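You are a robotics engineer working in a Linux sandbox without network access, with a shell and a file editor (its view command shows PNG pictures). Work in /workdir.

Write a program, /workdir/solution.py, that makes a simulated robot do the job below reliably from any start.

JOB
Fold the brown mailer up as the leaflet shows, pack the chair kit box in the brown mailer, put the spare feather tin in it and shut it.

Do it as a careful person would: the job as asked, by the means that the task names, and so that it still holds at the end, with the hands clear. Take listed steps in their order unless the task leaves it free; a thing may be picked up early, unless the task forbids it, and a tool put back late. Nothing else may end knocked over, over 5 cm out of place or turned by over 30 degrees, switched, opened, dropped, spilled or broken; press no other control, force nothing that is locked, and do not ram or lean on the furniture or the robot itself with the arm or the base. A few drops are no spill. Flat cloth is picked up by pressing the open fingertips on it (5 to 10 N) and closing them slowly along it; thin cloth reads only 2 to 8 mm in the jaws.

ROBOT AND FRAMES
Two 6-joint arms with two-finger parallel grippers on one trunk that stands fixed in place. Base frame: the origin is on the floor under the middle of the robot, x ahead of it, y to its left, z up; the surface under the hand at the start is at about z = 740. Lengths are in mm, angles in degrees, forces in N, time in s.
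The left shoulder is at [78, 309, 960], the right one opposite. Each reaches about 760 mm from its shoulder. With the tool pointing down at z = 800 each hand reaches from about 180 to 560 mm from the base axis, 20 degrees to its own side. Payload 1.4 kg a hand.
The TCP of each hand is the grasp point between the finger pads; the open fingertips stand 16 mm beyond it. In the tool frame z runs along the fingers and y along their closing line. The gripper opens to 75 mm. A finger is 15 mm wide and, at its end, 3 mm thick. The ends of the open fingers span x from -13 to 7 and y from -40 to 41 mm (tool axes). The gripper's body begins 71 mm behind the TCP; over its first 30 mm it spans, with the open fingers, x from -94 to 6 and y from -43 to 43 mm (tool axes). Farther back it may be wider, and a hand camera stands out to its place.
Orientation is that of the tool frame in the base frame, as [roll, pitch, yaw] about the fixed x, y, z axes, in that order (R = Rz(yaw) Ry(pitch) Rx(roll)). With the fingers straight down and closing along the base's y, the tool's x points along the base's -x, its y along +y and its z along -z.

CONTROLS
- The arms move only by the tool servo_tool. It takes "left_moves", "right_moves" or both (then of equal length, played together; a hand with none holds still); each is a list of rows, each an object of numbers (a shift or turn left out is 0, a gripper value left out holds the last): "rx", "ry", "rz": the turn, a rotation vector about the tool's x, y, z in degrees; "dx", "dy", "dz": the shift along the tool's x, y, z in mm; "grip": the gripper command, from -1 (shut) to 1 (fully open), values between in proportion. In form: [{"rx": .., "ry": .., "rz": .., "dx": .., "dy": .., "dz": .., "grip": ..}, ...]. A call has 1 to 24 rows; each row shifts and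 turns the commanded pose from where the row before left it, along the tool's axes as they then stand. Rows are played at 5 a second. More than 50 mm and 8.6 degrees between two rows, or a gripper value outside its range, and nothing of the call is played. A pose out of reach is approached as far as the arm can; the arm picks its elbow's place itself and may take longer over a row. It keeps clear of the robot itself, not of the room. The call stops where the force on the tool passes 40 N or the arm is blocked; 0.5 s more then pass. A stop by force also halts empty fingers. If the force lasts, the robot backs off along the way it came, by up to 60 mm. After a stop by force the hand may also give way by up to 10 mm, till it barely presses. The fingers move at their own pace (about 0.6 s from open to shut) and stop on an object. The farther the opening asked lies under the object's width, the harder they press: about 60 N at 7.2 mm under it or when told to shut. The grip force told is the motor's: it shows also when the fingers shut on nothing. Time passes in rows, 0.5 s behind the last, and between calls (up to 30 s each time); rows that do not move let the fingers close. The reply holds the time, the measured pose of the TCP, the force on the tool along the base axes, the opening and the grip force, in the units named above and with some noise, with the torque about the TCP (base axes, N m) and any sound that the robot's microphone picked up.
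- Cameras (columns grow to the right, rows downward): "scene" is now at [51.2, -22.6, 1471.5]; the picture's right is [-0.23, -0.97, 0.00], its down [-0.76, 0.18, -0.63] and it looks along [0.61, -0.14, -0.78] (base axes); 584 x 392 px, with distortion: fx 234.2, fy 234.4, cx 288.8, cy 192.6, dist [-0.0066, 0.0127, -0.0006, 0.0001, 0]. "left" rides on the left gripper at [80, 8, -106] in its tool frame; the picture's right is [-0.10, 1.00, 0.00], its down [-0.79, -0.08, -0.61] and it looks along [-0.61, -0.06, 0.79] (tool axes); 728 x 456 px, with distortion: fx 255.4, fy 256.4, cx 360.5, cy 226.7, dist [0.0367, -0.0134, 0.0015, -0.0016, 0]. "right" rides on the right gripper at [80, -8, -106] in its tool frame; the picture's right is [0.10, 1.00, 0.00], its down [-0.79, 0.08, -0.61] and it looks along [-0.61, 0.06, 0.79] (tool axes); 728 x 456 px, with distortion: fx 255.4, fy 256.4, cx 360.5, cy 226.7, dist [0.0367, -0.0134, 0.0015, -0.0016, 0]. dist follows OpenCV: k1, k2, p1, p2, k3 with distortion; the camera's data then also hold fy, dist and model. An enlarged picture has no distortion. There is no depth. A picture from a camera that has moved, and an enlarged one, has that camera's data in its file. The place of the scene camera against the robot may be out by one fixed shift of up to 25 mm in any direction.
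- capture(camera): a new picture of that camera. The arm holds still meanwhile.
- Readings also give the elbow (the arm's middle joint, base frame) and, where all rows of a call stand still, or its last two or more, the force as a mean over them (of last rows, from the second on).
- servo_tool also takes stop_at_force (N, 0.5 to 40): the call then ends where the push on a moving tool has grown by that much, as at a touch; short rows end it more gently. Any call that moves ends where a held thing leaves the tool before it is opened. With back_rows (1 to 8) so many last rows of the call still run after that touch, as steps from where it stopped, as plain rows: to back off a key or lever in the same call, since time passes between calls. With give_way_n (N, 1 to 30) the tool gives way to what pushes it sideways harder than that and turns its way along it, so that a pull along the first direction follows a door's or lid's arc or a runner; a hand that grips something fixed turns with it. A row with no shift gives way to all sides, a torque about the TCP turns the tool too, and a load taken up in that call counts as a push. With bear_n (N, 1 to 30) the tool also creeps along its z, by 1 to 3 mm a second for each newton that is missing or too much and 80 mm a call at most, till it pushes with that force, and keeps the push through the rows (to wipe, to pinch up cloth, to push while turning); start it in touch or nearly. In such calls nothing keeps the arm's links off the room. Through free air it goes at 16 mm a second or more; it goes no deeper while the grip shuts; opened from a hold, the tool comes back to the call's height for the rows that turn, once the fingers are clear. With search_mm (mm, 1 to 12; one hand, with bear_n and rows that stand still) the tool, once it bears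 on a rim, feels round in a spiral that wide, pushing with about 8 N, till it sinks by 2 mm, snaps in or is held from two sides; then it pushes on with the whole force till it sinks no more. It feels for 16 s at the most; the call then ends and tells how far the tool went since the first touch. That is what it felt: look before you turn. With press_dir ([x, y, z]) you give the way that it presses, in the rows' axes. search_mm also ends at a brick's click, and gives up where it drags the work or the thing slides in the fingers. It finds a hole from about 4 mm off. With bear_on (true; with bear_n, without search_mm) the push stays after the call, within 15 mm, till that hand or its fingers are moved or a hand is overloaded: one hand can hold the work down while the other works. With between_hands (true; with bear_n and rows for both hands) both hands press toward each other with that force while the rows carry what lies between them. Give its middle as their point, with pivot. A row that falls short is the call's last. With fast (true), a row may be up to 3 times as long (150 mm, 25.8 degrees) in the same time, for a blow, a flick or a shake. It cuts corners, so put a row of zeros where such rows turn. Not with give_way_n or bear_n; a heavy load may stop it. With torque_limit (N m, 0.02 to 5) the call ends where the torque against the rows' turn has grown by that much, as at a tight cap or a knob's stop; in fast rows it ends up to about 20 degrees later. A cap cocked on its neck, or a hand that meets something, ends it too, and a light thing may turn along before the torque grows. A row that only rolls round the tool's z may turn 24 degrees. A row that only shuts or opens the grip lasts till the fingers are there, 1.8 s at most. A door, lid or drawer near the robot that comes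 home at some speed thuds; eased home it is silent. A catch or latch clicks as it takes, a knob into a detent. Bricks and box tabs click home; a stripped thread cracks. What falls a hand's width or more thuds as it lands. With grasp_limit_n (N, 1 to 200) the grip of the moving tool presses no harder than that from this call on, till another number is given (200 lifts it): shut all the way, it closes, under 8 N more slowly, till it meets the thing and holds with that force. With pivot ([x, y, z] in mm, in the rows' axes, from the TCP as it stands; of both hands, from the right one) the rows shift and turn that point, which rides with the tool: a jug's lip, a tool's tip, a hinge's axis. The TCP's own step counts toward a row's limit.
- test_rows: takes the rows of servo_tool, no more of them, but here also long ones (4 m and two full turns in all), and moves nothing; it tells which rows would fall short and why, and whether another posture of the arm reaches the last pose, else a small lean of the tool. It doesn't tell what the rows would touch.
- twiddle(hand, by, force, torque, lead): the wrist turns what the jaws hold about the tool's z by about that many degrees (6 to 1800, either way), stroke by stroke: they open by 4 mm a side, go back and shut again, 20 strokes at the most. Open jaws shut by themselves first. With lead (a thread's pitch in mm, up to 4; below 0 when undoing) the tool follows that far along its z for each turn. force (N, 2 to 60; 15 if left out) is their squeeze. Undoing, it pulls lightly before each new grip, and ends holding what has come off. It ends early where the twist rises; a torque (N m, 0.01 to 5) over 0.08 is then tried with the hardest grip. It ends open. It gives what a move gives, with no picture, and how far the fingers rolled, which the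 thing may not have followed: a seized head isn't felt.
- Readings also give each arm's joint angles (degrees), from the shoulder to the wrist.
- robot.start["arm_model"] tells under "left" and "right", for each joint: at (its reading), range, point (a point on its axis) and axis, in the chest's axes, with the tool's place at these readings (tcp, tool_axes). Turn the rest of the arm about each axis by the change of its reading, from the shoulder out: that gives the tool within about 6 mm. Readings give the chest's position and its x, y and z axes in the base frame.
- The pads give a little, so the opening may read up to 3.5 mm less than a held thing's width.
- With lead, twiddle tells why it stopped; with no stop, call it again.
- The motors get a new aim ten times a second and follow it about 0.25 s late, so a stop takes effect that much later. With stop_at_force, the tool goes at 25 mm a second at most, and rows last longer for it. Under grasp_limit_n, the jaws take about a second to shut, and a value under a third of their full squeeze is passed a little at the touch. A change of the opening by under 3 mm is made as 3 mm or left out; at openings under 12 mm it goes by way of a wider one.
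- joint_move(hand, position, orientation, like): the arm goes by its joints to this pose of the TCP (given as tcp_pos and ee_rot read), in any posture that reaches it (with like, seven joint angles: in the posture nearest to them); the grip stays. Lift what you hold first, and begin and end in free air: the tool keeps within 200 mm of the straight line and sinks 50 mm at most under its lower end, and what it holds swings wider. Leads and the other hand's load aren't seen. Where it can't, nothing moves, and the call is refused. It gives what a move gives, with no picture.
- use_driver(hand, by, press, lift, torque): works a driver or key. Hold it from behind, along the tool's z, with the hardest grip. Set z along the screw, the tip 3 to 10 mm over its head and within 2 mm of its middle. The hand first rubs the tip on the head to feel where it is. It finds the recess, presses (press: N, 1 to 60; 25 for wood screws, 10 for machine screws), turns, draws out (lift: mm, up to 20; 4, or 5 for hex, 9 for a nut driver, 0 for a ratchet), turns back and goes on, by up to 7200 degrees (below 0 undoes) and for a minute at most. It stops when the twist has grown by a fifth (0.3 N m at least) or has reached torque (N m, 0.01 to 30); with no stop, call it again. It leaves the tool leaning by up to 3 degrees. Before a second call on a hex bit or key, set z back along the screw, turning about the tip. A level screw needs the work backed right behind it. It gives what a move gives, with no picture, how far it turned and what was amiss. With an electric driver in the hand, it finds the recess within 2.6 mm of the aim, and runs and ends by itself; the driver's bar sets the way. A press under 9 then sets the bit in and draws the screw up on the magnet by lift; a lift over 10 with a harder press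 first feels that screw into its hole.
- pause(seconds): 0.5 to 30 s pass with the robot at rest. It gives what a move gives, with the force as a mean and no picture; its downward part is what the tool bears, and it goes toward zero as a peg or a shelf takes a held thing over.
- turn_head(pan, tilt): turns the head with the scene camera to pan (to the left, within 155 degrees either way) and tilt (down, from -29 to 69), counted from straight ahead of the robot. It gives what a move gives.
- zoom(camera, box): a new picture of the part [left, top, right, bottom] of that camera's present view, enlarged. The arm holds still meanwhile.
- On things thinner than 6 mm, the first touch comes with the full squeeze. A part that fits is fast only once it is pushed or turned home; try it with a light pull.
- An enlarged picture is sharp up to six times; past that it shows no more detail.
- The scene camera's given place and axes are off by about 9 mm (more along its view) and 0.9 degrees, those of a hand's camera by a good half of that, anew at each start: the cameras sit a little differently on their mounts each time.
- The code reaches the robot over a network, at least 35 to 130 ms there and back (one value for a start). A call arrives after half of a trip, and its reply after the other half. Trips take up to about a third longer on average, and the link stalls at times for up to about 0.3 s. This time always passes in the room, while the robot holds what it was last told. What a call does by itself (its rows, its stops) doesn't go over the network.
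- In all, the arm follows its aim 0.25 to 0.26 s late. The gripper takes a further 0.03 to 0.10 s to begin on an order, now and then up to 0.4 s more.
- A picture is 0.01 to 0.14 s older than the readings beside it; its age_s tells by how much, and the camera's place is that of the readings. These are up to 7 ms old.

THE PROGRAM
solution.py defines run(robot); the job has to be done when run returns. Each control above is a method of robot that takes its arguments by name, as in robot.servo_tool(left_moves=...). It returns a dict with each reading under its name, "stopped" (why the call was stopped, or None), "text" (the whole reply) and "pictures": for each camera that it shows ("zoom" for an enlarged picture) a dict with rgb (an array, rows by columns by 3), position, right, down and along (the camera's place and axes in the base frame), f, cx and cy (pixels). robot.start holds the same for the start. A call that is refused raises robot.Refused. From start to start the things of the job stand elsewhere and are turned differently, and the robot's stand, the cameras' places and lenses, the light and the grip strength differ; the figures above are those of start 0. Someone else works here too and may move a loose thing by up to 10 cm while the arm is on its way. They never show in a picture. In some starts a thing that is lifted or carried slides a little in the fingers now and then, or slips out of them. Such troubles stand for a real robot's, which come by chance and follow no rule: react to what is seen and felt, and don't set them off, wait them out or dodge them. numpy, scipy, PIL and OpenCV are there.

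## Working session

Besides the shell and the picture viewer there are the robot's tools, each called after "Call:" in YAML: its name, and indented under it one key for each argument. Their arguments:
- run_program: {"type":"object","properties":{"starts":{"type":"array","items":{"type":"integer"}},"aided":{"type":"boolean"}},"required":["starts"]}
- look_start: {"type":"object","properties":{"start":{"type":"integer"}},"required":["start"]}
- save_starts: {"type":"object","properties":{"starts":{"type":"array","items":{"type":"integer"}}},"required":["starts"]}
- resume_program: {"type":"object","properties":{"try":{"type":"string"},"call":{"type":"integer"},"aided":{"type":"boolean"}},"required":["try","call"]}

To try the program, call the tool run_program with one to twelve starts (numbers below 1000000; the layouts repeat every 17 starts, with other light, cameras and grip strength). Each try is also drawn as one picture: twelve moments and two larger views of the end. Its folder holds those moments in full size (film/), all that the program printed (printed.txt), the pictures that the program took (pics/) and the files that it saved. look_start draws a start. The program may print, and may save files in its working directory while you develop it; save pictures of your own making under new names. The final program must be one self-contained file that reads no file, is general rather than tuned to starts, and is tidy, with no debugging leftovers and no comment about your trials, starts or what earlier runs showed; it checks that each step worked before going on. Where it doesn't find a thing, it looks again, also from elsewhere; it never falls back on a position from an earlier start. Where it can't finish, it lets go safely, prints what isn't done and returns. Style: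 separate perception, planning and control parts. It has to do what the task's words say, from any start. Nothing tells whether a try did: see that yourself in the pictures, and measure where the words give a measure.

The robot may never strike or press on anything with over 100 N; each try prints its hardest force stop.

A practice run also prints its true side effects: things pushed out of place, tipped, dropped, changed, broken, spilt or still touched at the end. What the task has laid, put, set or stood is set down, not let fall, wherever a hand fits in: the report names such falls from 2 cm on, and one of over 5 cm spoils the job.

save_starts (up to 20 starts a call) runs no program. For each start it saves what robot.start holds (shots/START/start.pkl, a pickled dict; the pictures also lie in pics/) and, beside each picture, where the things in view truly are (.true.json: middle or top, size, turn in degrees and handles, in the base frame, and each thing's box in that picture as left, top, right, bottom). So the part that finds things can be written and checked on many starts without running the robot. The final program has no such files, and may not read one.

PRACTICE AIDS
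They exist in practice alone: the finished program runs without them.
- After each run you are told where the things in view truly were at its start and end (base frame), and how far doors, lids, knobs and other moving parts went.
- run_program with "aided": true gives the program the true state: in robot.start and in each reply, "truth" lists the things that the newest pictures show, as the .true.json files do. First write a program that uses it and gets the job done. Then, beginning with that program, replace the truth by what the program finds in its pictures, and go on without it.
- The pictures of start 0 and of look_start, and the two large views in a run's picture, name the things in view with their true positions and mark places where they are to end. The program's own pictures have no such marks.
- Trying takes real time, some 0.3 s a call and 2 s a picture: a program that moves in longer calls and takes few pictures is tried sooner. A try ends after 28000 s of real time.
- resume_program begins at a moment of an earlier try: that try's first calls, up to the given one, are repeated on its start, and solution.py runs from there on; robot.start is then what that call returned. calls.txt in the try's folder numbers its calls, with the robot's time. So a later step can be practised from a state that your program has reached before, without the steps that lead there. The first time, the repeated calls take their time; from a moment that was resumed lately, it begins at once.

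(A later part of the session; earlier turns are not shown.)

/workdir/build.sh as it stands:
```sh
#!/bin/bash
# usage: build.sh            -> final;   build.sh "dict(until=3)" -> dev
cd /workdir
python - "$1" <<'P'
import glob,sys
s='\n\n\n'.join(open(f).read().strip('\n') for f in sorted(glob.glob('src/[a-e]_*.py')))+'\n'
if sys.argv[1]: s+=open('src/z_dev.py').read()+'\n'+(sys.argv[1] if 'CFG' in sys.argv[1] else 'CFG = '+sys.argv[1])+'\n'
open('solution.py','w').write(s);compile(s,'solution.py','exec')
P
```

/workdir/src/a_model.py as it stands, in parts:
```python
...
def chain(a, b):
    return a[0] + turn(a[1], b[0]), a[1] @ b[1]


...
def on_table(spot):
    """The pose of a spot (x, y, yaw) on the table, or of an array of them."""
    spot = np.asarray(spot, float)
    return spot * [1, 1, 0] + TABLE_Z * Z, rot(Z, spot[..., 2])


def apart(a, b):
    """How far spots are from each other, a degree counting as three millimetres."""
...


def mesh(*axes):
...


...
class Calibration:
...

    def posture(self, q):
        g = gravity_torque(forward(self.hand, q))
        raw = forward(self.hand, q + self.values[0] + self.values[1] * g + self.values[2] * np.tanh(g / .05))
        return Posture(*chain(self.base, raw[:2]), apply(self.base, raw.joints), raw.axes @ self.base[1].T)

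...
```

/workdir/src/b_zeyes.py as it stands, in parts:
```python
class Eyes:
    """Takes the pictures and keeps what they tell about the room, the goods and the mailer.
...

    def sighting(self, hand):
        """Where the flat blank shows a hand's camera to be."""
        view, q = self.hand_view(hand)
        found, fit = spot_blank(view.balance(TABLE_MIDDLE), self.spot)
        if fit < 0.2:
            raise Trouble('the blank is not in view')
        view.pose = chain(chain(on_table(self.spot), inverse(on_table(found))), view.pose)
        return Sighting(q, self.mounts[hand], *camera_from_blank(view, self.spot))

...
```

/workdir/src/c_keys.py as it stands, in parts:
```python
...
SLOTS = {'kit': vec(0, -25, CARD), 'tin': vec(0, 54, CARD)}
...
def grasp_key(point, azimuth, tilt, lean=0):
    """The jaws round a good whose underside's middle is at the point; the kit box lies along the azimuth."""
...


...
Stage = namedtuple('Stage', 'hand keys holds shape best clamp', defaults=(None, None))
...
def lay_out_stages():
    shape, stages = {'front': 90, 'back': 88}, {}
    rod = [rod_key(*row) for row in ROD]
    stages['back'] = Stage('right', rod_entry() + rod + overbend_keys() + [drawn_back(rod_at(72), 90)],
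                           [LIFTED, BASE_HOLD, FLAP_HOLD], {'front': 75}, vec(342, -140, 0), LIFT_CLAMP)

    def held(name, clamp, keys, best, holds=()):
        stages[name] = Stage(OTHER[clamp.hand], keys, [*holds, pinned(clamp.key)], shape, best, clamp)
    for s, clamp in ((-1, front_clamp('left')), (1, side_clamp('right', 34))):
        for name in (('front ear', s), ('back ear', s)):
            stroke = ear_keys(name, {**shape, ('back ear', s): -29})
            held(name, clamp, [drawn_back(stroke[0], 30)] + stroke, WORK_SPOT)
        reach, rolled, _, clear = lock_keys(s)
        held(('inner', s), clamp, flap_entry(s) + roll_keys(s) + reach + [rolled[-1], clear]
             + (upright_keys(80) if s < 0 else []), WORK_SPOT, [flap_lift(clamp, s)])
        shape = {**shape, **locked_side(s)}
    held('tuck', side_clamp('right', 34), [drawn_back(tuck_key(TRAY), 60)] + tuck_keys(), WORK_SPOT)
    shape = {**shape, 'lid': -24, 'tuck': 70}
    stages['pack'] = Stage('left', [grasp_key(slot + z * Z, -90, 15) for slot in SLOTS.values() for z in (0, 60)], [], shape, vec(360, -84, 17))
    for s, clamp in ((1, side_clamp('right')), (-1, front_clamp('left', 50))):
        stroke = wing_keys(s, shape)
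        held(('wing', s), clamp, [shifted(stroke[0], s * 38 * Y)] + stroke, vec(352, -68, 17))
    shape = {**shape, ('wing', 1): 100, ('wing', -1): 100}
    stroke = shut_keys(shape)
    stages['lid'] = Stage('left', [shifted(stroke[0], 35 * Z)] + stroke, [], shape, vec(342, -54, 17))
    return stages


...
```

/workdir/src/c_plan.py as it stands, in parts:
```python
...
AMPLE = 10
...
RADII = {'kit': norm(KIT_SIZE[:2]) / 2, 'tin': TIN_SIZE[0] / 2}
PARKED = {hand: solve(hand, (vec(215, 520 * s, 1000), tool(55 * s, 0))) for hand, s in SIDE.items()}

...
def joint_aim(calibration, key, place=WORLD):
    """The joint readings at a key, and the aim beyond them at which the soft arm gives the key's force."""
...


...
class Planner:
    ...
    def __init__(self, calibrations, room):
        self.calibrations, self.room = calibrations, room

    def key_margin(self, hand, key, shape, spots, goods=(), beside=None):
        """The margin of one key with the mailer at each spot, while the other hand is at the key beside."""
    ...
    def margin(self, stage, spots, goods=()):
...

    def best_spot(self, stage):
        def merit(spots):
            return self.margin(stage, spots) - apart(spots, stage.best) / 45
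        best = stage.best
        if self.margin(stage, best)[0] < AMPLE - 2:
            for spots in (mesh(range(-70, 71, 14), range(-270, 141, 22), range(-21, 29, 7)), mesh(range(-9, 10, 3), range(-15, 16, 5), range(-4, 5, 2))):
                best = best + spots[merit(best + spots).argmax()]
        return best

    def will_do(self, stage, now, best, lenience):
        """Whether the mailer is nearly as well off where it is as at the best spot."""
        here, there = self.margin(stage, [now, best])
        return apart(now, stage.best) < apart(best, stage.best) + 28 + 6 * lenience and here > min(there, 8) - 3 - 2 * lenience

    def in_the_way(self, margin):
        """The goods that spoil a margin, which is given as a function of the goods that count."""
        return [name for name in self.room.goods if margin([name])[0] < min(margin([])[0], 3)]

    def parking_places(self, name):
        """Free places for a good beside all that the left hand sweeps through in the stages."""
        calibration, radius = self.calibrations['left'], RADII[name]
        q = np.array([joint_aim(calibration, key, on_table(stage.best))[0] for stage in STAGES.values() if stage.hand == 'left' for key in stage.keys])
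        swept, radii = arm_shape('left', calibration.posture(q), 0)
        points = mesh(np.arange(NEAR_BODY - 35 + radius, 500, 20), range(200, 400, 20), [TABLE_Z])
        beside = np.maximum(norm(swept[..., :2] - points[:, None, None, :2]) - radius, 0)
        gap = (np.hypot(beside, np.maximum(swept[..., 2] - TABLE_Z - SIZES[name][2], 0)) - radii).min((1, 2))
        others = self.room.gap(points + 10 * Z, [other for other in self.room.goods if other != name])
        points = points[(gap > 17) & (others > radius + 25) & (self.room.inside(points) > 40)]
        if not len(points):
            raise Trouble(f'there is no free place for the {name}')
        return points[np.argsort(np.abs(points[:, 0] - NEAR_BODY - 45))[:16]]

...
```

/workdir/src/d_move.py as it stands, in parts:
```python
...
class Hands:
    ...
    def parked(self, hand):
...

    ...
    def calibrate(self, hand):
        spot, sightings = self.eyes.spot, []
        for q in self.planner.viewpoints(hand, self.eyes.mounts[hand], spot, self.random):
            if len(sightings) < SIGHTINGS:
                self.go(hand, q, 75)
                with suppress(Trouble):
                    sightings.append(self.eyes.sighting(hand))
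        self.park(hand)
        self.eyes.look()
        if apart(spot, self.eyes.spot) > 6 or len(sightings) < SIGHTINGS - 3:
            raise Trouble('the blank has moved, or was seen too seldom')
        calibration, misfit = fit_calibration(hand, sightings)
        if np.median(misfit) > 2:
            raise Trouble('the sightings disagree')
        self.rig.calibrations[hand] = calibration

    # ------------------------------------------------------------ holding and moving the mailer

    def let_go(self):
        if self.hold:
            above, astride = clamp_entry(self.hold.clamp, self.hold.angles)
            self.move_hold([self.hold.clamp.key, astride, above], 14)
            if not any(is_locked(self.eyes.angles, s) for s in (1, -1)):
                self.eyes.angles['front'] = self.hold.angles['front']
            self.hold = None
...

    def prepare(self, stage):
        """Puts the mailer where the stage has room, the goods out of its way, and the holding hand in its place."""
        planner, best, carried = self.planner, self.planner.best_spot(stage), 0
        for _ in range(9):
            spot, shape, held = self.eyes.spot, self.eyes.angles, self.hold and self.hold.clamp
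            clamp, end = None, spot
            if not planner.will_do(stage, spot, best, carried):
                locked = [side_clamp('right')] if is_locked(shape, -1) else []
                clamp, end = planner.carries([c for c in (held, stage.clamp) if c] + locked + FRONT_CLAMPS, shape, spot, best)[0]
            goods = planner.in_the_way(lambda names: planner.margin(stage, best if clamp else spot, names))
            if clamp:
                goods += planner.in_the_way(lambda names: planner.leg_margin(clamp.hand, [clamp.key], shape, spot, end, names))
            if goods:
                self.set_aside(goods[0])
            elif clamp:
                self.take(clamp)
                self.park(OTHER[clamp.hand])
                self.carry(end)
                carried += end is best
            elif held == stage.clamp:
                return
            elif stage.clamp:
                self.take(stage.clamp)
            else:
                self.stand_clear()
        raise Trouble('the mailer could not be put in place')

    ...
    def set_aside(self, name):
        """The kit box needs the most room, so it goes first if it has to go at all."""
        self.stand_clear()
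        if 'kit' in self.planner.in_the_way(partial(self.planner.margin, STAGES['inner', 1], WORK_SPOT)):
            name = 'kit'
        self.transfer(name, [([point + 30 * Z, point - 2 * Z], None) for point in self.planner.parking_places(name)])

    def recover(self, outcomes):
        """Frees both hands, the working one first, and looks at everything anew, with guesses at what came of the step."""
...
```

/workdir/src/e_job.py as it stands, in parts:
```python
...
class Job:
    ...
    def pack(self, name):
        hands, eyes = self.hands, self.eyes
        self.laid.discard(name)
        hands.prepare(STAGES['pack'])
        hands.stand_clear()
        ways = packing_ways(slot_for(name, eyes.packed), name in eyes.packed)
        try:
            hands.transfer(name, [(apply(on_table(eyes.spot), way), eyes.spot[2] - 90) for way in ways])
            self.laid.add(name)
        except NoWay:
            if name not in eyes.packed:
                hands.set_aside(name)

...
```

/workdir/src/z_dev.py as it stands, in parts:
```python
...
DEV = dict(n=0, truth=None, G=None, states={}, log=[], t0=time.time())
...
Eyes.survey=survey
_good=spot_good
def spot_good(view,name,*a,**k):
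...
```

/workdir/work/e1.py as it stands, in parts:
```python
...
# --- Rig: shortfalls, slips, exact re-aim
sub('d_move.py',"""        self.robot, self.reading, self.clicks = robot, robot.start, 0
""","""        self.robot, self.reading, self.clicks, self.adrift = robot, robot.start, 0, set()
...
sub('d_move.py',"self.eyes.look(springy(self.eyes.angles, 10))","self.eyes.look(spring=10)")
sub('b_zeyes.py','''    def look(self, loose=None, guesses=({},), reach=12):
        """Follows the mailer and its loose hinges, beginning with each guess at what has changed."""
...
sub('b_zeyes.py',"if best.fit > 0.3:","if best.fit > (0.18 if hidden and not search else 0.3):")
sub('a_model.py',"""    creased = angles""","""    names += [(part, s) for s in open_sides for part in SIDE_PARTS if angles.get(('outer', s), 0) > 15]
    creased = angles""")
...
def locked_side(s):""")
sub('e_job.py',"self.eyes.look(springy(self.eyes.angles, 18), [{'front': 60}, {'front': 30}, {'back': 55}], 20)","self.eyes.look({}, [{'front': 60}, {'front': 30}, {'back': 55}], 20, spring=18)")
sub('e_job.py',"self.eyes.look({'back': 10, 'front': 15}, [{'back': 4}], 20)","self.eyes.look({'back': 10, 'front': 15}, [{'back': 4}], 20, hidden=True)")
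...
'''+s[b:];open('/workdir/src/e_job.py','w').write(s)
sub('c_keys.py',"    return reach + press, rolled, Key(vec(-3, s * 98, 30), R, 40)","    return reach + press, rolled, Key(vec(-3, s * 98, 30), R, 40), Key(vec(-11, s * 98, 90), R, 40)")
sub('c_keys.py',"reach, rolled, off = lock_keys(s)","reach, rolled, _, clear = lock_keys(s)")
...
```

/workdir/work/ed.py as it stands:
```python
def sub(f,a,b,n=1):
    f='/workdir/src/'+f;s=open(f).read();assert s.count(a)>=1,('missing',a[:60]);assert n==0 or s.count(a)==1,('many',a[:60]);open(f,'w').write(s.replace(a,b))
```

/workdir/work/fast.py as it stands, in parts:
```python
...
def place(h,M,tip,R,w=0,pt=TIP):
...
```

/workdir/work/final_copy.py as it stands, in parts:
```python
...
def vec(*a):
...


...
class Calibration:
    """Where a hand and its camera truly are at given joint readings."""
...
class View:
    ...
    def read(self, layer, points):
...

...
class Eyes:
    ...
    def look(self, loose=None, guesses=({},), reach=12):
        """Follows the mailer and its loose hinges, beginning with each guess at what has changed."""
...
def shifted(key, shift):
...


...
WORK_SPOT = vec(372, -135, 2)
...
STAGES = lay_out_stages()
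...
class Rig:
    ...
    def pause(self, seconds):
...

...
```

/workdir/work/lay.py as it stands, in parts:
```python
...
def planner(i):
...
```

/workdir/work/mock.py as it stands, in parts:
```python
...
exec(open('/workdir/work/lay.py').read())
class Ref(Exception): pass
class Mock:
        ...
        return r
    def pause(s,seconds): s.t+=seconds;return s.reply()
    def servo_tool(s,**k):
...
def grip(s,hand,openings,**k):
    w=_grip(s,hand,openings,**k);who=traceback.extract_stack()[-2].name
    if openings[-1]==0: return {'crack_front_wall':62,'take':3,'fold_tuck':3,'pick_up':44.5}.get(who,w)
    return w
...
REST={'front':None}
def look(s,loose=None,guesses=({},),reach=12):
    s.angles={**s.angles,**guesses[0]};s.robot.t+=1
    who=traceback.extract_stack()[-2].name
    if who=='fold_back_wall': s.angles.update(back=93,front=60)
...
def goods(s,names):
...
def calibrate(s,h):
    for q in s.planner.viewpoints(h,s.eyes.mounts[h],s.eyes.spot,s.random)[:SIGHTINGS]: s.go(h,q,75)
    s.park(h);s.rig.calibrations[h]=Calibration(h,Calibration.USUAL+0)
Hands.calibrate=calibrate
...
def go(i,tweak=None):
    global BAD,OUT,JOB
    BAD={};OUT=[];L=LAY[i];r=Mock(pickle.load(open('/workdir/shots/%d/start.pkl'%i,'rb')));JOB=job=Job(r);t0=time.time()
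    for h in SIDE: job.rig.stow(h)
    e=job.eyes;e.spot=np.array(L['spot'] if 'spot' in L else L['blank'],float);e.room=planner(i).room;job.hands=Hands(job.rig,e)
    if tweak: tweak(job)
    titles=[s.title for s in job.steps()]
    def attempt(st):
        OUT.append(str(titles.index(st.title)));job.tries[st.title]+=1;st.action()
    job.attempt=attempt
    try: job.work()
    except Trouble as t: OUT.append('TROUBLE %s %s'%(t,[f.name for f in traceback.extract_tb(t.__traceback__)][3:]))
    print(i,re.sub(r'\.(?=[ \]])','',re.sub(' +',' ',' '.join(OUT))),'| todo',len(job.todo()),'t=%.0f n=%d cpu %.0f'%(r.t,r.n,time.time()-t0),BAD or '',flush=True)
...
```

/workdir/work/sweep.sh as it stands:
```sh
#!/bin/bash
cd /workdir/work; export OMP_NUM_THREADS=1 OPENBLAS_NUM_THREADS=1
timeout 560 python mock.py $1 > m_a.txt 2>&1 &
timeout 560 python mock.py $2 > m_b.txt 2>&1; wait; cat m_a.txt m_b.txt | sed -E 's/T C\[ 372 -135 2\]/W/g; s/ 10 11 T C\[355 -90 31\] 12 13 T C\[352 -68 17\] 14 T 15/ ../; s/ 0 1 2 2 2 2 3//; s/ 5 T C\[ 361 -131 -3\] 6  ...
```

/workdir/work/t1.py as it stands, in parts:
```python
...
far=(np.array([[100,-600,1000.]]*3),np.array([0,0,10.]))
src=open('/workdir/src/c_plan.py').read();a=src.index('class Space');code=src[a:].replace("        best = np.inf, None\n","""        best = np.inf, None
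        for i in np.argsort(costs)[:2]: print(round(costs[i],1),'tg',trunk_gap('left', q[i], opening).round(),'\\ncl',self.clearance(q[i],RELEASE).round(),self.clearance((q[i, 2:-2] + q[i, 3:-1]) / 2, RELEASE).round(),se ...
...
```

```bash
cd /workdir/work; cat lay.py | cut -c1-200 | tail -12; cat > e2.py <<'E'
exec(open('ed.py').read())
sub('c_keys.py',"""    stages['pack'] = Stage('left', [grasp_key(slot + z * Z, -90, 15) for slot in SLOTS.values() for z in (0, 60)], [], shape, vec(360, -84, 17))
""","""    points = [slot + z * Z for slot in SLOTS.values() for z in (0, 60)] + [vec(8, 218, 30)]
    stages['pack'] = Stage('left', [grasp_key(point, -90, 15) for point in points], [], shape, vec(364, -88, 29))
""")
E
python e2.py; python - <<'E'
s=open('/workdir/work/mock.py').read()
s=s.replace("s.rig.calibrations[h]=Calibration(h,Calibration.USUAL+0)","v=Calibration.USUAL+0;v[4,:2]=OFF;s.rig.calibrations[h]=Calibration(h,v)")
s=s.replace("    if tweak: tweak(job)\n","""    if tweak: tweak(job)
    o=vec(*OFF,0);e.spot=e.spot+o;e.room.table=e.room.table+OFF;e.room.leaflet=e.room.leaflet+o;e.room.goods={n:g+o for n,g in e.room.goods.items()}
""")
s=s.replace("class Ref(","import os\nOFF=vec(*map(float,os.environ.get('OFF','0 0').split()))\nclass Ref(")
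s=s.replace("    if openings[-1]==0: return","    s.clicks+=who=='fold_side'\n    if openings[-1]==0: return")
s=s.replace("def look(s,loose=None,guesses=({},),reach=12):","def look(s,loose=None,guesses=({},),reach=12,**k):")
s=s.replace("    def pause(s,seconds)","    def joint_move(s,**k): raise Ref()\n    def pause(s,seconds)")
open('/workdir/work/mock.py','w').write(s)
E
cd ..; ./build.sh; cp solution.py work/final_copy.py; OFF="22 8" work/sweep.sh "0 1 2 3 4 5 6 7 8" "9 10 11 12 13 14 15 16"
```

```text
    L=LAY[i];room=Room(L['table'],L['leaflet']);room.goods={n:L[n] for n in SIZES};return Planner({h:Calibration(h) for h in SIDE},room)
def detail(P,hand,key,shape,spot):
    place,c=on_table(spot),P.calibrations[hand];q,aim=joint_aim(c,key,place);pts,r=arm_shape(hand,c.posture(q),key.width)
    m=np.minimum(q-JOINT_RANGE[:,0],JOINT_RANGE[:,1]-q);g=P.room.gap(pts)-r;zz=(pts[:,2]-r-740)[r>0]
    cg=card_gap(stacked(panel_poses({**shape,**key.card})),apply(inverse(place),pts[-ARM_BALLS:]))-r[-ARM_BALLS:]
    return 'j%d %.0f/%.0f trunk %.0f room %.0f low %.0f(%d) card %.0f(%d)'%(m.argmin()+1,m.min(),joint_margin(aim),trunk_gap(hand,aim,key.width),g.min(),zz.min(),zz.argmin(),cg.min(),cg.argmin())
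def explain(P,st,spot,lim=8):
    spot=np.array(spot,float);print(' card %.0f'%P.card_margin(st.shape,spot[None])[0])
    for h,ks,b in((st.hand,st.keys,st.holds[-1] if st.holds else None),(OTHER[st.hand],st.holds,None)):
        for i,k in enumerate(ks):
            m=P.key_margin(h,k,st.shape,spot[None],(),b)[0]
            if m<lim: print(' ',h,i,k.p.round(),'%.0f'%m,detail(P,h,k,st.shape,spot))
0 ASIDE-tin[array([534., 192]), array([378., 280])] T C[ 364 -141 0] 4 T 5 6 T C[ 372 -136 2] 7 T C[ 377 -136 4] T 8 9 T C[ 391 -136 2] 10 11 T C[364 -88 29] 12 13 T C[366 -74 14] 14 T 15 | todo 0 t=695 n=230 cpu 28 {'card': (3, array([-23.,  53.,  38.]))}
1 T C[ 440 -222 -50] T C[ 342 -140 0] T 4 W 5 6 7 ASIDE-tin[array([503., 244]), array([358., 260])] T C[ 377 -136 4] 8 9 ASIDE-tin[array([503., 244]), array([358., 260])] ASIDE-tin[array([503., 244]), array([358., 260])] ASIDE-tin[array([503., 244]), array([358., 260])] ASIDE-tin[array([503., 244]),
2 T 4 W 5 6 7 T C[ 377 -136 4] T 8 ASIDE-tin[array([352., 320]), array([256., 115])] ASIDE-tin[array([352., 320]), array([278., 200])] T C[ 358 -136 16] 9 T C[ 391 -136 2] 10 11 T C[364 -88 29] 12 13 T C[366 -74 14] 14 T 15 | todo 0 t=749 n=249 cpu 35 {'card': (3, array([-23.,  53.,  38.]))}
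3 T C[ 342 -140 0] 4 W 5 6 ASIDE-tin[array([285., 314]), array([278., 200])] T C[ 372 -114 5] 7 T 8 T C[ 352 -192 16] 9 T C[ 391 -136 2] 10 11 T C[364 -88 29] 12 13 T C[366 -74 14] 14 T 15 | todo 0 t=731 n=238 cpu 35 {'card': (3, array([-23.,  53.,  38.]))}
4 ASIDE-kit[array([312., 320]), array([278., 209])] T C[ 342 -140 0] 4 W 5 6 7 T C[ 377 -136 4] T 8 T C[ 366 -141 14] 9 T C[ 391 -136 2] 10 11 T C[364 -88 29] 12 13 T C[366 -74 14] 14 T 15 | todo 0 t=698 n=229 cpu 27 
5 T C[ 342 -140 0] 4 W 5 6 T C[ 394 -114 -3] 7 T C[ 377 -136 4] T 8 T C[ 363 -151 14] 9 ASIDE-kit[array([352., 320]), array([246., 117])] T C[ 391 -136 2] 10 11 T C[364 -88 29] 12 13 T C[366 -74 14] 14 T 15 | todo 0 t=719 n=241 cpu 30 {'card': (3, array([-23.,  53.,  38.]))}
6 ASIDE-tin[array([412., 320]), array([497., -31])] ASIDE-tin[array([412., 320]), array([498., 200])] T C[ 337 -141 0] T 4 W 5 6 7 T C[ 377 -136 4] T 8 9 T C[ 391 -136 2] 10 11 T C[364 -88 29] 12 13 T C[366 -74 14] 14 T 15 | todo 0 t=737 n=244 cpu 29 {'card': (6, array([-22.,  60.,  44.]))}
7 T C[ 342 -140 0] 4 W 5 6 T C[ 394 -114 -3] 7 T C[ 377 -136 4] T 8 9 T C[ 391 -136 2] 10 11 T C[364 -88 29] 12 13 T C[366 -74 14] 14 T 15 | todo 0 t=675 n=222 cpu 25 {'card': (6, array([-22.,  60.,  44.]))}
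8 T C[ 342 -140 0] T 4 W 5 6 7 T C[ 377 -136 4] T 8 9 ASIDE-tin[array([510., 310]), array([358., 260])] ASIDE-tin[array([510., 310]), array([358., 260])] ASIDE-tin[array([510., 310]), array([358., 260])] ASIDE-tin[array([510., 310]), array([358., 260])] ASIDE-tin[array([510., 310]), array([358., 260
9 ASIDE-tin[array([392., 320]), array([323., 29])] ASIDE-tin[array([392., 320]), array([478., 200])] T C[ 342 -140 0] 4 W 5 6 7 T C[ 377 -136 4] T 8 9 ASIDE-tin[array([392., 320]), array([478., 200])] ASIDE-tin[array([392., 320]), array([478., 200])] ASIDE-tin[array([392., 320]), array([478., 200])]
10 ASIDE-tin[array([510., 108]), array([358., 260])] T C[ 342 -140 0] T 4 W 5 6 7 T C[ 377 -136 4] T 8 ASIDE-kit[array([472., 300]), array([358., 260])] T 9 ASIDE-tin[array([472., 300]), array([358., 260])] ASIDE-tin[array([472., 300]), array([358., 260])] ASIDE-tin[array([472., 300]), array([358., 
11 ASIDE-tin[array([352., 320]), array([371., -18])] ASIDE-tin[array([352., 320]), array([278., 200])] T C[ 339 -197 -5] T 4 W 5 T C[ 361 -136 -3] 6 T C[ 372 -136 2] 7 T C[ 391 -136 14] T 8 T C[ 350 -346 11] 9 T C[ 389 -136 2] 10 11 T C[364 -88 29] 12 13 T C[366 -74 14] 14 T 15 | todo 0 t=772 n=257 
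12 ASIDE-tin[array([255., 159]), array([338., 280])] T C[ 339 -185 -5] T 4 W 5 T C[ 361 -136 -3] 6 T C[ 372 -136 2] 7 T C[ 391 -136 12] T 8 T C[ 347 -329 11] 9 T C[ 386 -136 0] 10 11 TROUBLE there is no free place for the kit ['pack', 'prepare', 'g', 'set_aside', 'parking_places'] | todo 5 t=570 n=1
13 T C[ 342 -140 0] T 4 W 5 6 T C[ 372 -114 5] 7 T 8 T C[ 372 -136 12] 9 ASIDE-kit[array([352., 320]), array([343., 183])] ASIDE-tin[array([352., 320]), array([278., 200])] T C[ 391 -136 2] 10 11 T C[364 -88 29] 12 13 T C[366 -74 14] 14 T 15 | todo 0 t=780 n=253 cpu 34 {'card': (3, array([-23.,  53.
14 T C[ 342 -140 0] 4 W 5 6 T C[ 394 -114 -3] 7 T C[ 377 -136 4] T 8 T C[ 355 -158 16] 9 T C[ 391 -136 2] 10 11 T C[364 -88 29] 12 13 T C[366 -74 14] 14 T 15 | todo 0 t=679 n=222 cpu 26 {'card': (3, array([-23.,  53.,  38.]))}
15 T C[ 333 -146 -3] T 4 W 5 T C[ 361 -136 -3] 6 T C[ 372 -136 2] 7 T C[ 405 -136 19] T 8 T C[ 352 -324 9] 9 ASIDE-kit[array([352., 320]), array([223., 103])] T C[ 392 -136 4] 10 11 T C[364 -88 29] 12 13 T C[366 -74 14] 14 T 15 | todo 0 t=777 n=255 cpu 29 {'card': (3, array([-23.,  53.,  38.]))}
16 ASIDE-tin[array([352., 320]), array([397., 38])] ASIDE-tin[array([352., 320]), array([278., 200])] T C[ 331 -153 0] T 4 W 5 6 7 T C[ 377 -136 4] T 8 T C[ 372 -136 12] 9 T C[ 391 -136 2] 10 11 T C[364 -88 29] 12 13 T C[366 -74 14] 14 T 15 | todo 0 t=738 n=242 cpu 35 {'card': (3, array([-23.,  53.,
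```

```bash
cd /workdir; grep -h " cal " runs/10[0-6]*/dev.txt | sed -E 's/misfit.*offsets/ off/' | cut -c1-120 | tail -24; sed -n 150,174p src/b_see.py
```

```text
 cal left 12  off [-0.1 0.4 -0.2 0.5 1.2 -1 ] base [11.3 -1.1 2.7 0.3 -1.1 -0.1]
 cal right 12  off [0.4 -0.2 0.1 -2.2 1.6 2.9] base [3.8 2.3 2.7 -0.1 -0.5 0.5]
 cal left 12  off [-0.2 0.1 0 1.2 -0.1 -0.3] base [13.4 2.3 2.6 -0 -0.5 0.1]
 cal right 12  off [0.3 0.2 -0.5 -1.5 0.6 -1.7] base [0.6 3.4 3.3 -0.2 -0.6 0.3]
 cal left 12  off [0.5 -0.1 -0.6 -0.3 0.2 0.4] base [10.2 -2.1 1.1 -0.1 -0.7 -0.8]
 cal right 12  off [-0.6 -0.1 0.4 0.8 -0.6 -3.3] base [17.9 1.2 4 -0.1 -1.2 -0.8]
 cal left 12  off [-0.3 -0.1 -0.3 -2.6 0.6 0.1] base [-10.9 16.3 5.3 0 -1.2 0.4]
 cal right 12  off [0.6 -0.7 0.3 -1 1 1.8] base [1.5 17.4 2.4 -0.1 -0.6 0.7]
 cal left 12  off [-0.3 -0.1 -0.8 -0.4 0.1 0.2] base [17.9 8 -2.1 0.3 -0.4 0 ]
 cal right 12  off [-0 0.3 0.6 0.7 -0.6 -2 ] base [32.5 9.5 4.5 -0.2 -1.1 0.1]
 cal left 12  off [-0.2 -0.3 -0.5 -2.3 0.5 -0.3] base [0.7 7 1.2 0.5 -0.9 0.2]
 cal right 12  off [0.3 0.1 0.3 -1 1 2.6] base [14.7 6 3.7 0.1 -0.7 0.6]
 cal left 12  off [0.6 0.1 -0.2 -1.7 0.8 2.7] base [-10.5 12.7 4.9 0 -1 -0.9]
 cal right 12  off [-0.6 -0.1 -0.1 -0.5 -1.5 0.6] base [-10.9 9.9 3.5 -0 -0.8 -1.1]
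 cal left 12  off [-0.4 1.3 -0.8 1.7 -0.8 -2.7] base [11.8 7.6 6.9 0.1 -1.2 0.2]
 cal right 12  off [0.3 -0.2 0.6 -2.1 1.1 2.6] base [1.6 7.6 7.2 0.2 -1.1 0.3]

Sighting = namedtuple('Sighting', 'q mount pose weights')


def fit_calibration(hand, sightings):
    """The calibration that explains where the hand's camera was seen to be, and the misfit of each sighting."""
    q, mount = np.array([s.q for s in sightings]), sightings[0].mount
    p, R = (np.array([s.pose[i] for s in sightings]) for i in (0, 1))
    weights = np.array([s.weights for s in sightings])

    def model(x):
        return Calibration(hand, Calibration.USUAL + x.reshape(5, 6) * Calibration.SPREAD)

    def misfit(x):
        seen = model(x).camera(q, mount)
        return np.r_[turn(weights, np.c_[seen[0] - p, rvec(seen[1] @ tr(R))]).ravel(), x]
    fit = least_squares(misfit, least_squares(misfit, np.zeros(30)).x, loss='soft_l1', f_scale=2)
    return model(fit.x), np.sqrt(np.mean(fit.fun[:-30].reshape(-1, 6) ** 2, 1))


# ---------------------------------------------------------------- the leaflet, the table and the goods

TABLE_SIZE = vec(540, 1100)
LEAFLET_UP = vec(sind(30), 0, cosd(30))
```

```bash
cd /workdir/work; cat > e3.py <<'E'
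exec(open('ed.py').read())
sub('a_model.py','''    def posture(self, q):
        g =''','''    def shifted(self, shift):
        """The same calibration in a world frame whose coordinates are larger by shift."""
        return Calibration(self.hand, self.values + np.r_[np.zeros(24), shift, 0, 0, 0].reshape(5, 6))

    def posture(self, q):
        g =''')
sub('b_zeyes.py','''    def sighting(self, hand):''','''    def shift_world(self, shift):
        room, move = self.room, (shift, np.eye(3))
        self.fix, self.wide.pose, self.spot = chain(move, self.fix), chain(move, self.wide.pose), self.spot + shift
        room.table, room.leaflet = room.table + shift[:2], room.leaflet + shift
        room.goods = {name: spot + shift for name, spot in room.goods.items()}

    def sighting(self, hand):''')
sub('d_move.py',"""        self.rig.calibrations[hand] = calibration
""","""        self.rig.calibrations[hand] = calibration
        self.centre_world()

    def centre_world(self):
        \"\"\"Shifts the world frame onto the frame of the arms, in which the working places are given.\"\"\"
        fitted = [calibration for calibration in self.rig.calibrations.values() if calibration.fitted]
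        shift = np.mean([calibration.values[4, :3] for calibration in fitted], 0) * [-1, -1, 0]
        self.rig.calibrations.update({calibration.hand: calibration.shifted(shift) for calibration in fitted})
        self.eyes.shift_world(shift)
""")
sub('z_dev.py',"_good=spot_good","""_shift=Eyes.shift_world
def shift_world(s,d):
    _shift(s,d)
    if DEV['G'] is not None: DEV['G']=chain((d,np.eye(3)),DEV['G'])
Eyes.shift_world=shift_world
_good=spot_good""")
sub('c_plan.py',"""        self.calibrations, self.room = calibrations, room

    def key_margin""","""        self.calibrations, self.room, self.best_spots, self.parked = calibrations, room, {}, set()

    def key_margin""")
sub('c_plan.py','''    def best_spot(self, stage):
        def merit(spots):
            return self.margin(stage, spots) - apart(spots, stage.best) / 45
        best = stage.best
        if self.margin(stage, best)[0] < AMPLE - 2:
            for spots in (mesh(range(-70, 71, 14), range(-270, 141, 22), range(-21, 29, 7)), mesh(range(-9, 10, 3), range(-15, 16, 5), range(-4, 5, 2))):
                best = best + spots[merit(best + spots).argmax()]
        return best
''','''    def best_spot(self, stage):
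        if id(stage) not in self.best_spots:
            best = stage.best
            for offsets in SPOT_SEARCH if self.margin(stage, best)[0] < AMPLE - 2 else ():
                spots = best + offsets
                best = spots[np.argmax(self.margin(stage, spots) - apart(spots, stage.best) / 45)]
            self.best_spots[id(stage)] = best
        return self.best_spots[id(stage)]
''')
sub('c_plan.py',"PARKED = {","SPOT_SEARCH = mesh(range(-70, 71, 14), range(-270, 141, 22), range(-21, 29, 7)), mesh(range(-9, 10, 3), range(-15, 16, 5), range(-4, 5, 2))\nPARKED = {")
sub('c_plan.py',"""    def will_do(self, stage, now, best, lenience):
        \"\"\"Whether the mailer is nearly as well off where it is as at the best spot.\"\"\"
        here, there = self.margin(stage, [now, best])
        return apart(now, stage.best) < apart(best, stage.best) + 28 + 6 * lenience and here > min(there, 8) - 3 - 2 * lenience
""","""    def will_do(self, stage, now, best, lenience):
        \"\"\"Whether the mailer is nearly as well off where it is as at the best spot.\"\"\"
        here, there = self.margin(stage, [now, best], self.parked & set(self.room.goods))
        return apart(now, stage.best) < apart(best, stage.best) + 28 + 6 * lenience and here > min(there, 8) - 3 - 2 * lenience
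""")
sub('c_plan.py',"""        return [name for name in self.room.goods if margin([name])[0] < min(margin([])[0], 3)]
""","""        return [name for name in self.room.goods if margin([name])[0] < min(margin([])[0], -4 if name in self.parked else 3)]
""")
sub('c_plan.py',"""        q = np.array([joint_aim(calibration, key, on_table(stage.best))[0] for stage in STAGES.values() if stage.hand == 'left' for key in stage.keys])
""","""        q = np.array([joint_aim(calibration, key, on_table(self.best_spot(stage)))[0]
                      for stage in STAGES.values() if stage.hand == 'left' for key in stage.keys])
""")
sub('d_move.py',"""for point in self.planner.parking_places(name)])
""","""for point in self.planner.parking_places(name)])
        self.planner.parked.add(name)
""")
sub('d_move.py',"""        if 'kit' in self.planner.in_the_way(partial(self.planner.margin, STAGES['inner', 1], WORK_SPOT)):
""","""        stage = STAGES['inner', 1]
        if 'kit' in self.planner.in_the_way(partial(self.planner.margin, stage, self.planner.best_spot(stage))):
""")
sub('d_move.py','''    def prepare(self, stage):
        """Puts the mailer where the stage has room, the goods out of its way, and the holding hand in its place."""''','''    def prepare(self, stage, but=None):
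        """Puts the mailer where the stage has room, the goods (but one) out of its way, and the holding hand in its place."""''')
sub('d_move.py',"""planner.margin(stage, best if clamp else spot, names))""","""planner.margin(stage, best if clamp else spot, set(names) - {but}))""")
sub('e_job.py',"hands.prepare(STAGES['pack'])","hands.prepare(STAGES['pack'], name)")
E
python e3.py; cd ..; ./build.sh; cp solution.py work/final_copy.py; sed -i 's/| cut -c1-300/| sed -E "s\/array\/\/g; s\/\\{.card.: .([3-9]).*\/c\\1\/" | cut -c1-260/' work/sweep.sh; OFF="8 4" work/sweep.sh "0 1 2 3 4 5 6 7 8" "9 10 11 12 13 14 15 16"
```

```text
0 ASIDE-tin[([520., 188]), ([358., 260])] T C[ 350 -141 0] 4 T 5 6 T C[ 372 -136 2] 7 T 8 9 10 11 T C[359 -89 31] 12 13 T C[357 -74 15] 14 T 15 | todo 0 t=688 n=225 cpu 23 
1 T C[ 434 -224 -50] T C[ 342 -140 0] T 4 ASIDE-tin[([489., 240]), ([358., 260])] W 5 T C[ 366 -136 -3] 6 7 W T 8 T C[ 366 -136 5] 9 W 10 11 T C[359 -89 31] 12 13 T C[357 -74 15] 14 T 15 | todo 0 t=721 n=234 cpu 27 
2 T 4 W 5 T C[ 366 -136 -3] 6 7 W T 8 ASIDE-tin[([352., 320]), ([242., 111])] ASIDE-tin[([352., 320]), ([278., 200])] T C[ 344 -136 16] 9 W 10 11 T C[359 -89 31] 12 13 T C[357 -74 15] 14 T 15 | todo 0 t=752 n=245 cpu 30 c4
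3 T C[ 342 -140 0] 4 W 5 T C[ 366 -136 -3] 6 T C[ 367 -119 5] 7 T 8 T C[ 353 -192 20] 9 W 10 11 T C[359 -89 31] 12 13 T C[357 -74 15] 14 T 15 | todo 0 t=699 n=225 cpu 27 c4
4 ASIDE-kit[([312., 320]), ([264., 205])] T C[ 342 -140 0] 4 W 5 T C[ 366 -136 -3] 6 7 W T 8 T C[ 352 -146 14] 9 W 10 11 T C[359 -89 31] 12 13 T C[357 -74 15] 14 T 15 | todo 0 t=703 n=228 cpu 24 
5 T C[ 342 -140 0] 4 W 5 T C[ 366 -136 -3] 6 T C[ 386 -124 -3] 7 W T 8 ASIDE-tin[([352., 320]), ([232., 113])] ASIDE-tin[([352., 320]), ([278., 200])] T C[ 344 -141 14] 9 W 10 11 T C[359 -89 31] 12 13 T C[357 -74 15] 14 T 15 | todo 0 t=745 n=246 cpu 30 c4
6 ASIDE-tin[([452., 300]), ([483., -35])] ASIDE-tin[([452., 300]), ([478., 200])] T C[ 333 -146 -3] T 4 W 5 T C[ 366 -136 -3] 6 7 W T 8 9 10 11 T C[359 -89 31] 12 13 T C[357 -74 15] 14 T 15 | todo 0 t=736 n=241 cpu 25 
7 T C[ 342 -140 0] 4 W 5 T C[ 366 -136 -3] 6 T C[ 386 -124 -3] 7 W T 8 9 10 11 T C[359 -89 31] 12 13 T C[357 -74 15] 14 T 15 | todo 0 t=676 n=220 cpu 18 
8 T C[ 342 -140 0] T 4 ASIDE-tin[([496., 306]), ([358., 260])] W 5 T C[ 366 -136 -3] 6 7 W T 8 9 10 11 T C[359 -89 31] 12 13 T C[357 -74 15] 14 T 15 | todo 0 t=725 n=233 cpu 22 
9 ASIDE-tin[([372., 320]), ([309., 25])] ASIDE-tin[([372., 320]), ([478., 200])] T C[ 342 -140 0] 4 W 5 T C[ 366 -136 -3] 6 7 W T 8 T C[ 369 -136 5] 9 W 10 11 T C[359 -89 31] 12 13 T C[357 -74 15] 14 T 15 | todo 0 t=716 n=235 cpu 28 
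10 ASIDE-tin[([496., 104]), ([358., 260])] T C[ 342 -140 0] T 4 W 5 T C[ 366 -136 -3] 6 7 ASIDE-kit[([472., 300]), ([358., 260])] W 8 9 10 11 T C[359 -89 31] 12 13 T C[357 -74 15] 14 T 15 | todo 0 t=737 n=243 cpu 26 
11 ASIDE-tin[([352., 320]), ([357., -22])] ASIDE-tin[([352., 320]), ([278., 200])] T C[ 325 -202 -5] T 4 W 5 T C[ 353 -136 -5] 6 T C[ 364 -136 0] 7 T C[ 377 -136 14] T 8 T C[ 336 -346 11] 9 W 10 11 T C[359 -89 31] 12 13 T C[357 -74 15] 14 T 15 | todo 0 t=773 n
12 ASIDE-tin[([241., 155]), ([338., 280])] T C[ 331 -185 -9] T 4 W 5 T C[ 353 -136 -5] 6 T C[ 364 -136 0] 7 T C[ 377 -136 12] T 8 T C[ 333 -334 11] 9 W 10 11 T C[359 -89 31] 12 13 T C[357 -74 15] 14 T 15 | todo 0 t=752 n=245 cpu 28 
13 T C[ 342 -140 0] T 4 W 5 T C[ 366 -136 -3] 6 T C[ 367 -119 5] 7 T 8 T C[ 366 -136 12] 9 ASIDE-kit[([352., 320]), ([329., 179])] ASIDE-tin[([352., 320]), ([278., 200])] W 10 11 T C[359 -89 31] 12 13 T C[357 -74 15] 14 T 15 | todo 0 t=792 n=253 cpu 29 c4
14 T C[ 342 -140 0] 4 W 5 T C[ 366 -136 -3] 6 T C[ 386 -124 -3] 7 W T 8 T C[ 352 -185 12] 9 W 10 11 T C[359 -89 31] 12 13 T C[357 -74 15] 14 T 15 | todo 0 t=685 n=223 cpu 23 c4
15 T C[ 325 -146 -5] T 4 W 5 T C[ 353 -136 -5] 6 T C[ 364 -136 0] 7 T C[ 391 -136 19] T 8 T C[ 350 -324 13] 9 ASIDE-kit[([332., 320]), ([209., 99])] W 10 11 T C[359 -89 31] 12 13 T C[357 -74 15] 14 T 15 | todo 0 t=783 n=259 cpu 26 c4
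16 ASIDE-tin[([352., 320]), ([383., 34])] ASIDE-tin[([352., 320]), ([278., 200])] T C[ 342 -163 -7] T 4 W 5 T C[ 366 -136 -3] 6 7 W T 8 T C[ 366 -136 14] 9 W 10 11 T C[359 -89 31] 12 13 T C[357 -74 15] 14 T 15 | todo 0 t=739 n=243 cpu 25 c4
```

```bash
cd /workdir; nproc; (OFF="-8 -4" work/sweep.sh "0 1 2 3 4 5 6 7 8" "9 10 11 12 13 14 15 16" > work/sw_neg.txt 2>&1); grep -v "todo 0" work/sw_neg.txt; cut -c1-200 work/sw_neg.txt | sed -n '3p;4p;12p;13p;16p'; ./build.sh "dict(fails=6)"
```

```text
2
11 ASIDE-tin[([332., 320]), ([341., -30])] ASIDE-tin[([332., 320]), ([258., 200])] T C[ 311 -207 -7] T 4 T C[ 367 -136 2] 5 T C[ 339 -136 -5] 6 T C[ 353 -148 -2] 7 T C[ 366 -136 14] T 8 T C[ 307 -346 9] 9 T C[ 367 -136 4] 10 11 T C[358 -94 32] 12 13 T C[352 -6
2 T 4 W 5 T C[ 364 -131 -5] 6 7 T C[ 367 -136 2] T 8 ASIDE-tin[([352., 320]), ([226., 103])] ASIDE-tin[([352., 320]), ([278., 200])] T C[ 330 -136 16] 9 W 10 11 T C[358 -94 32] 12 13 T C[352 -68 17] 1
3 T C[ 342 -140 0] 4 W 5 T C[ 364 -131 -5] 6 7 T C[ 363 -141 5] T 8 T C[ 336 -214 18] 9 W 10 11 T C[358 -94 32] 12 13 T C[352 -68 17] 14 T 15 | todo 0 t=698 n=228 cpu 21 c3
11 ASIDE-tin[([332., 320]), ([341., -30])] ASIDE-tin[([332., 320]), ([258., 200])] T C[ 311 -207 -7] T 4 T C[ 367 -136 2] 5 T C[ 339 -136 -5] 6 T C[ 353 -148 -2] 7 T C[ 366 -136 14] T 8 T C[ 307 -346 
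12 ASIDE-tin[([225., 147]), ([338., 280])] T C[ 314 -197 -7] T 4 T C[ 367 -136 2] 5 T C[ 339 -136 -5] 6 T C[ 353 -148 -2] 7 T C[ 369 -136 14] T 8 T C[ 319 -346 11] 9 T C[ 367 -136 2] 10 11 T C[358 -94
15 T C[ 308 -153 -5] T 4 T C[ 364 -136 4] 5 T C[ 339 -136 -5] 6 T C[ 353 -148 -2] 7 T C[ 377 -136 21] T 8 T C[ 325 -324 13] 9 ASIDE-kit[([332., 320]), ([193., 91])] T C[ 364 -136 4] 10 11 T C[358 -94 
```

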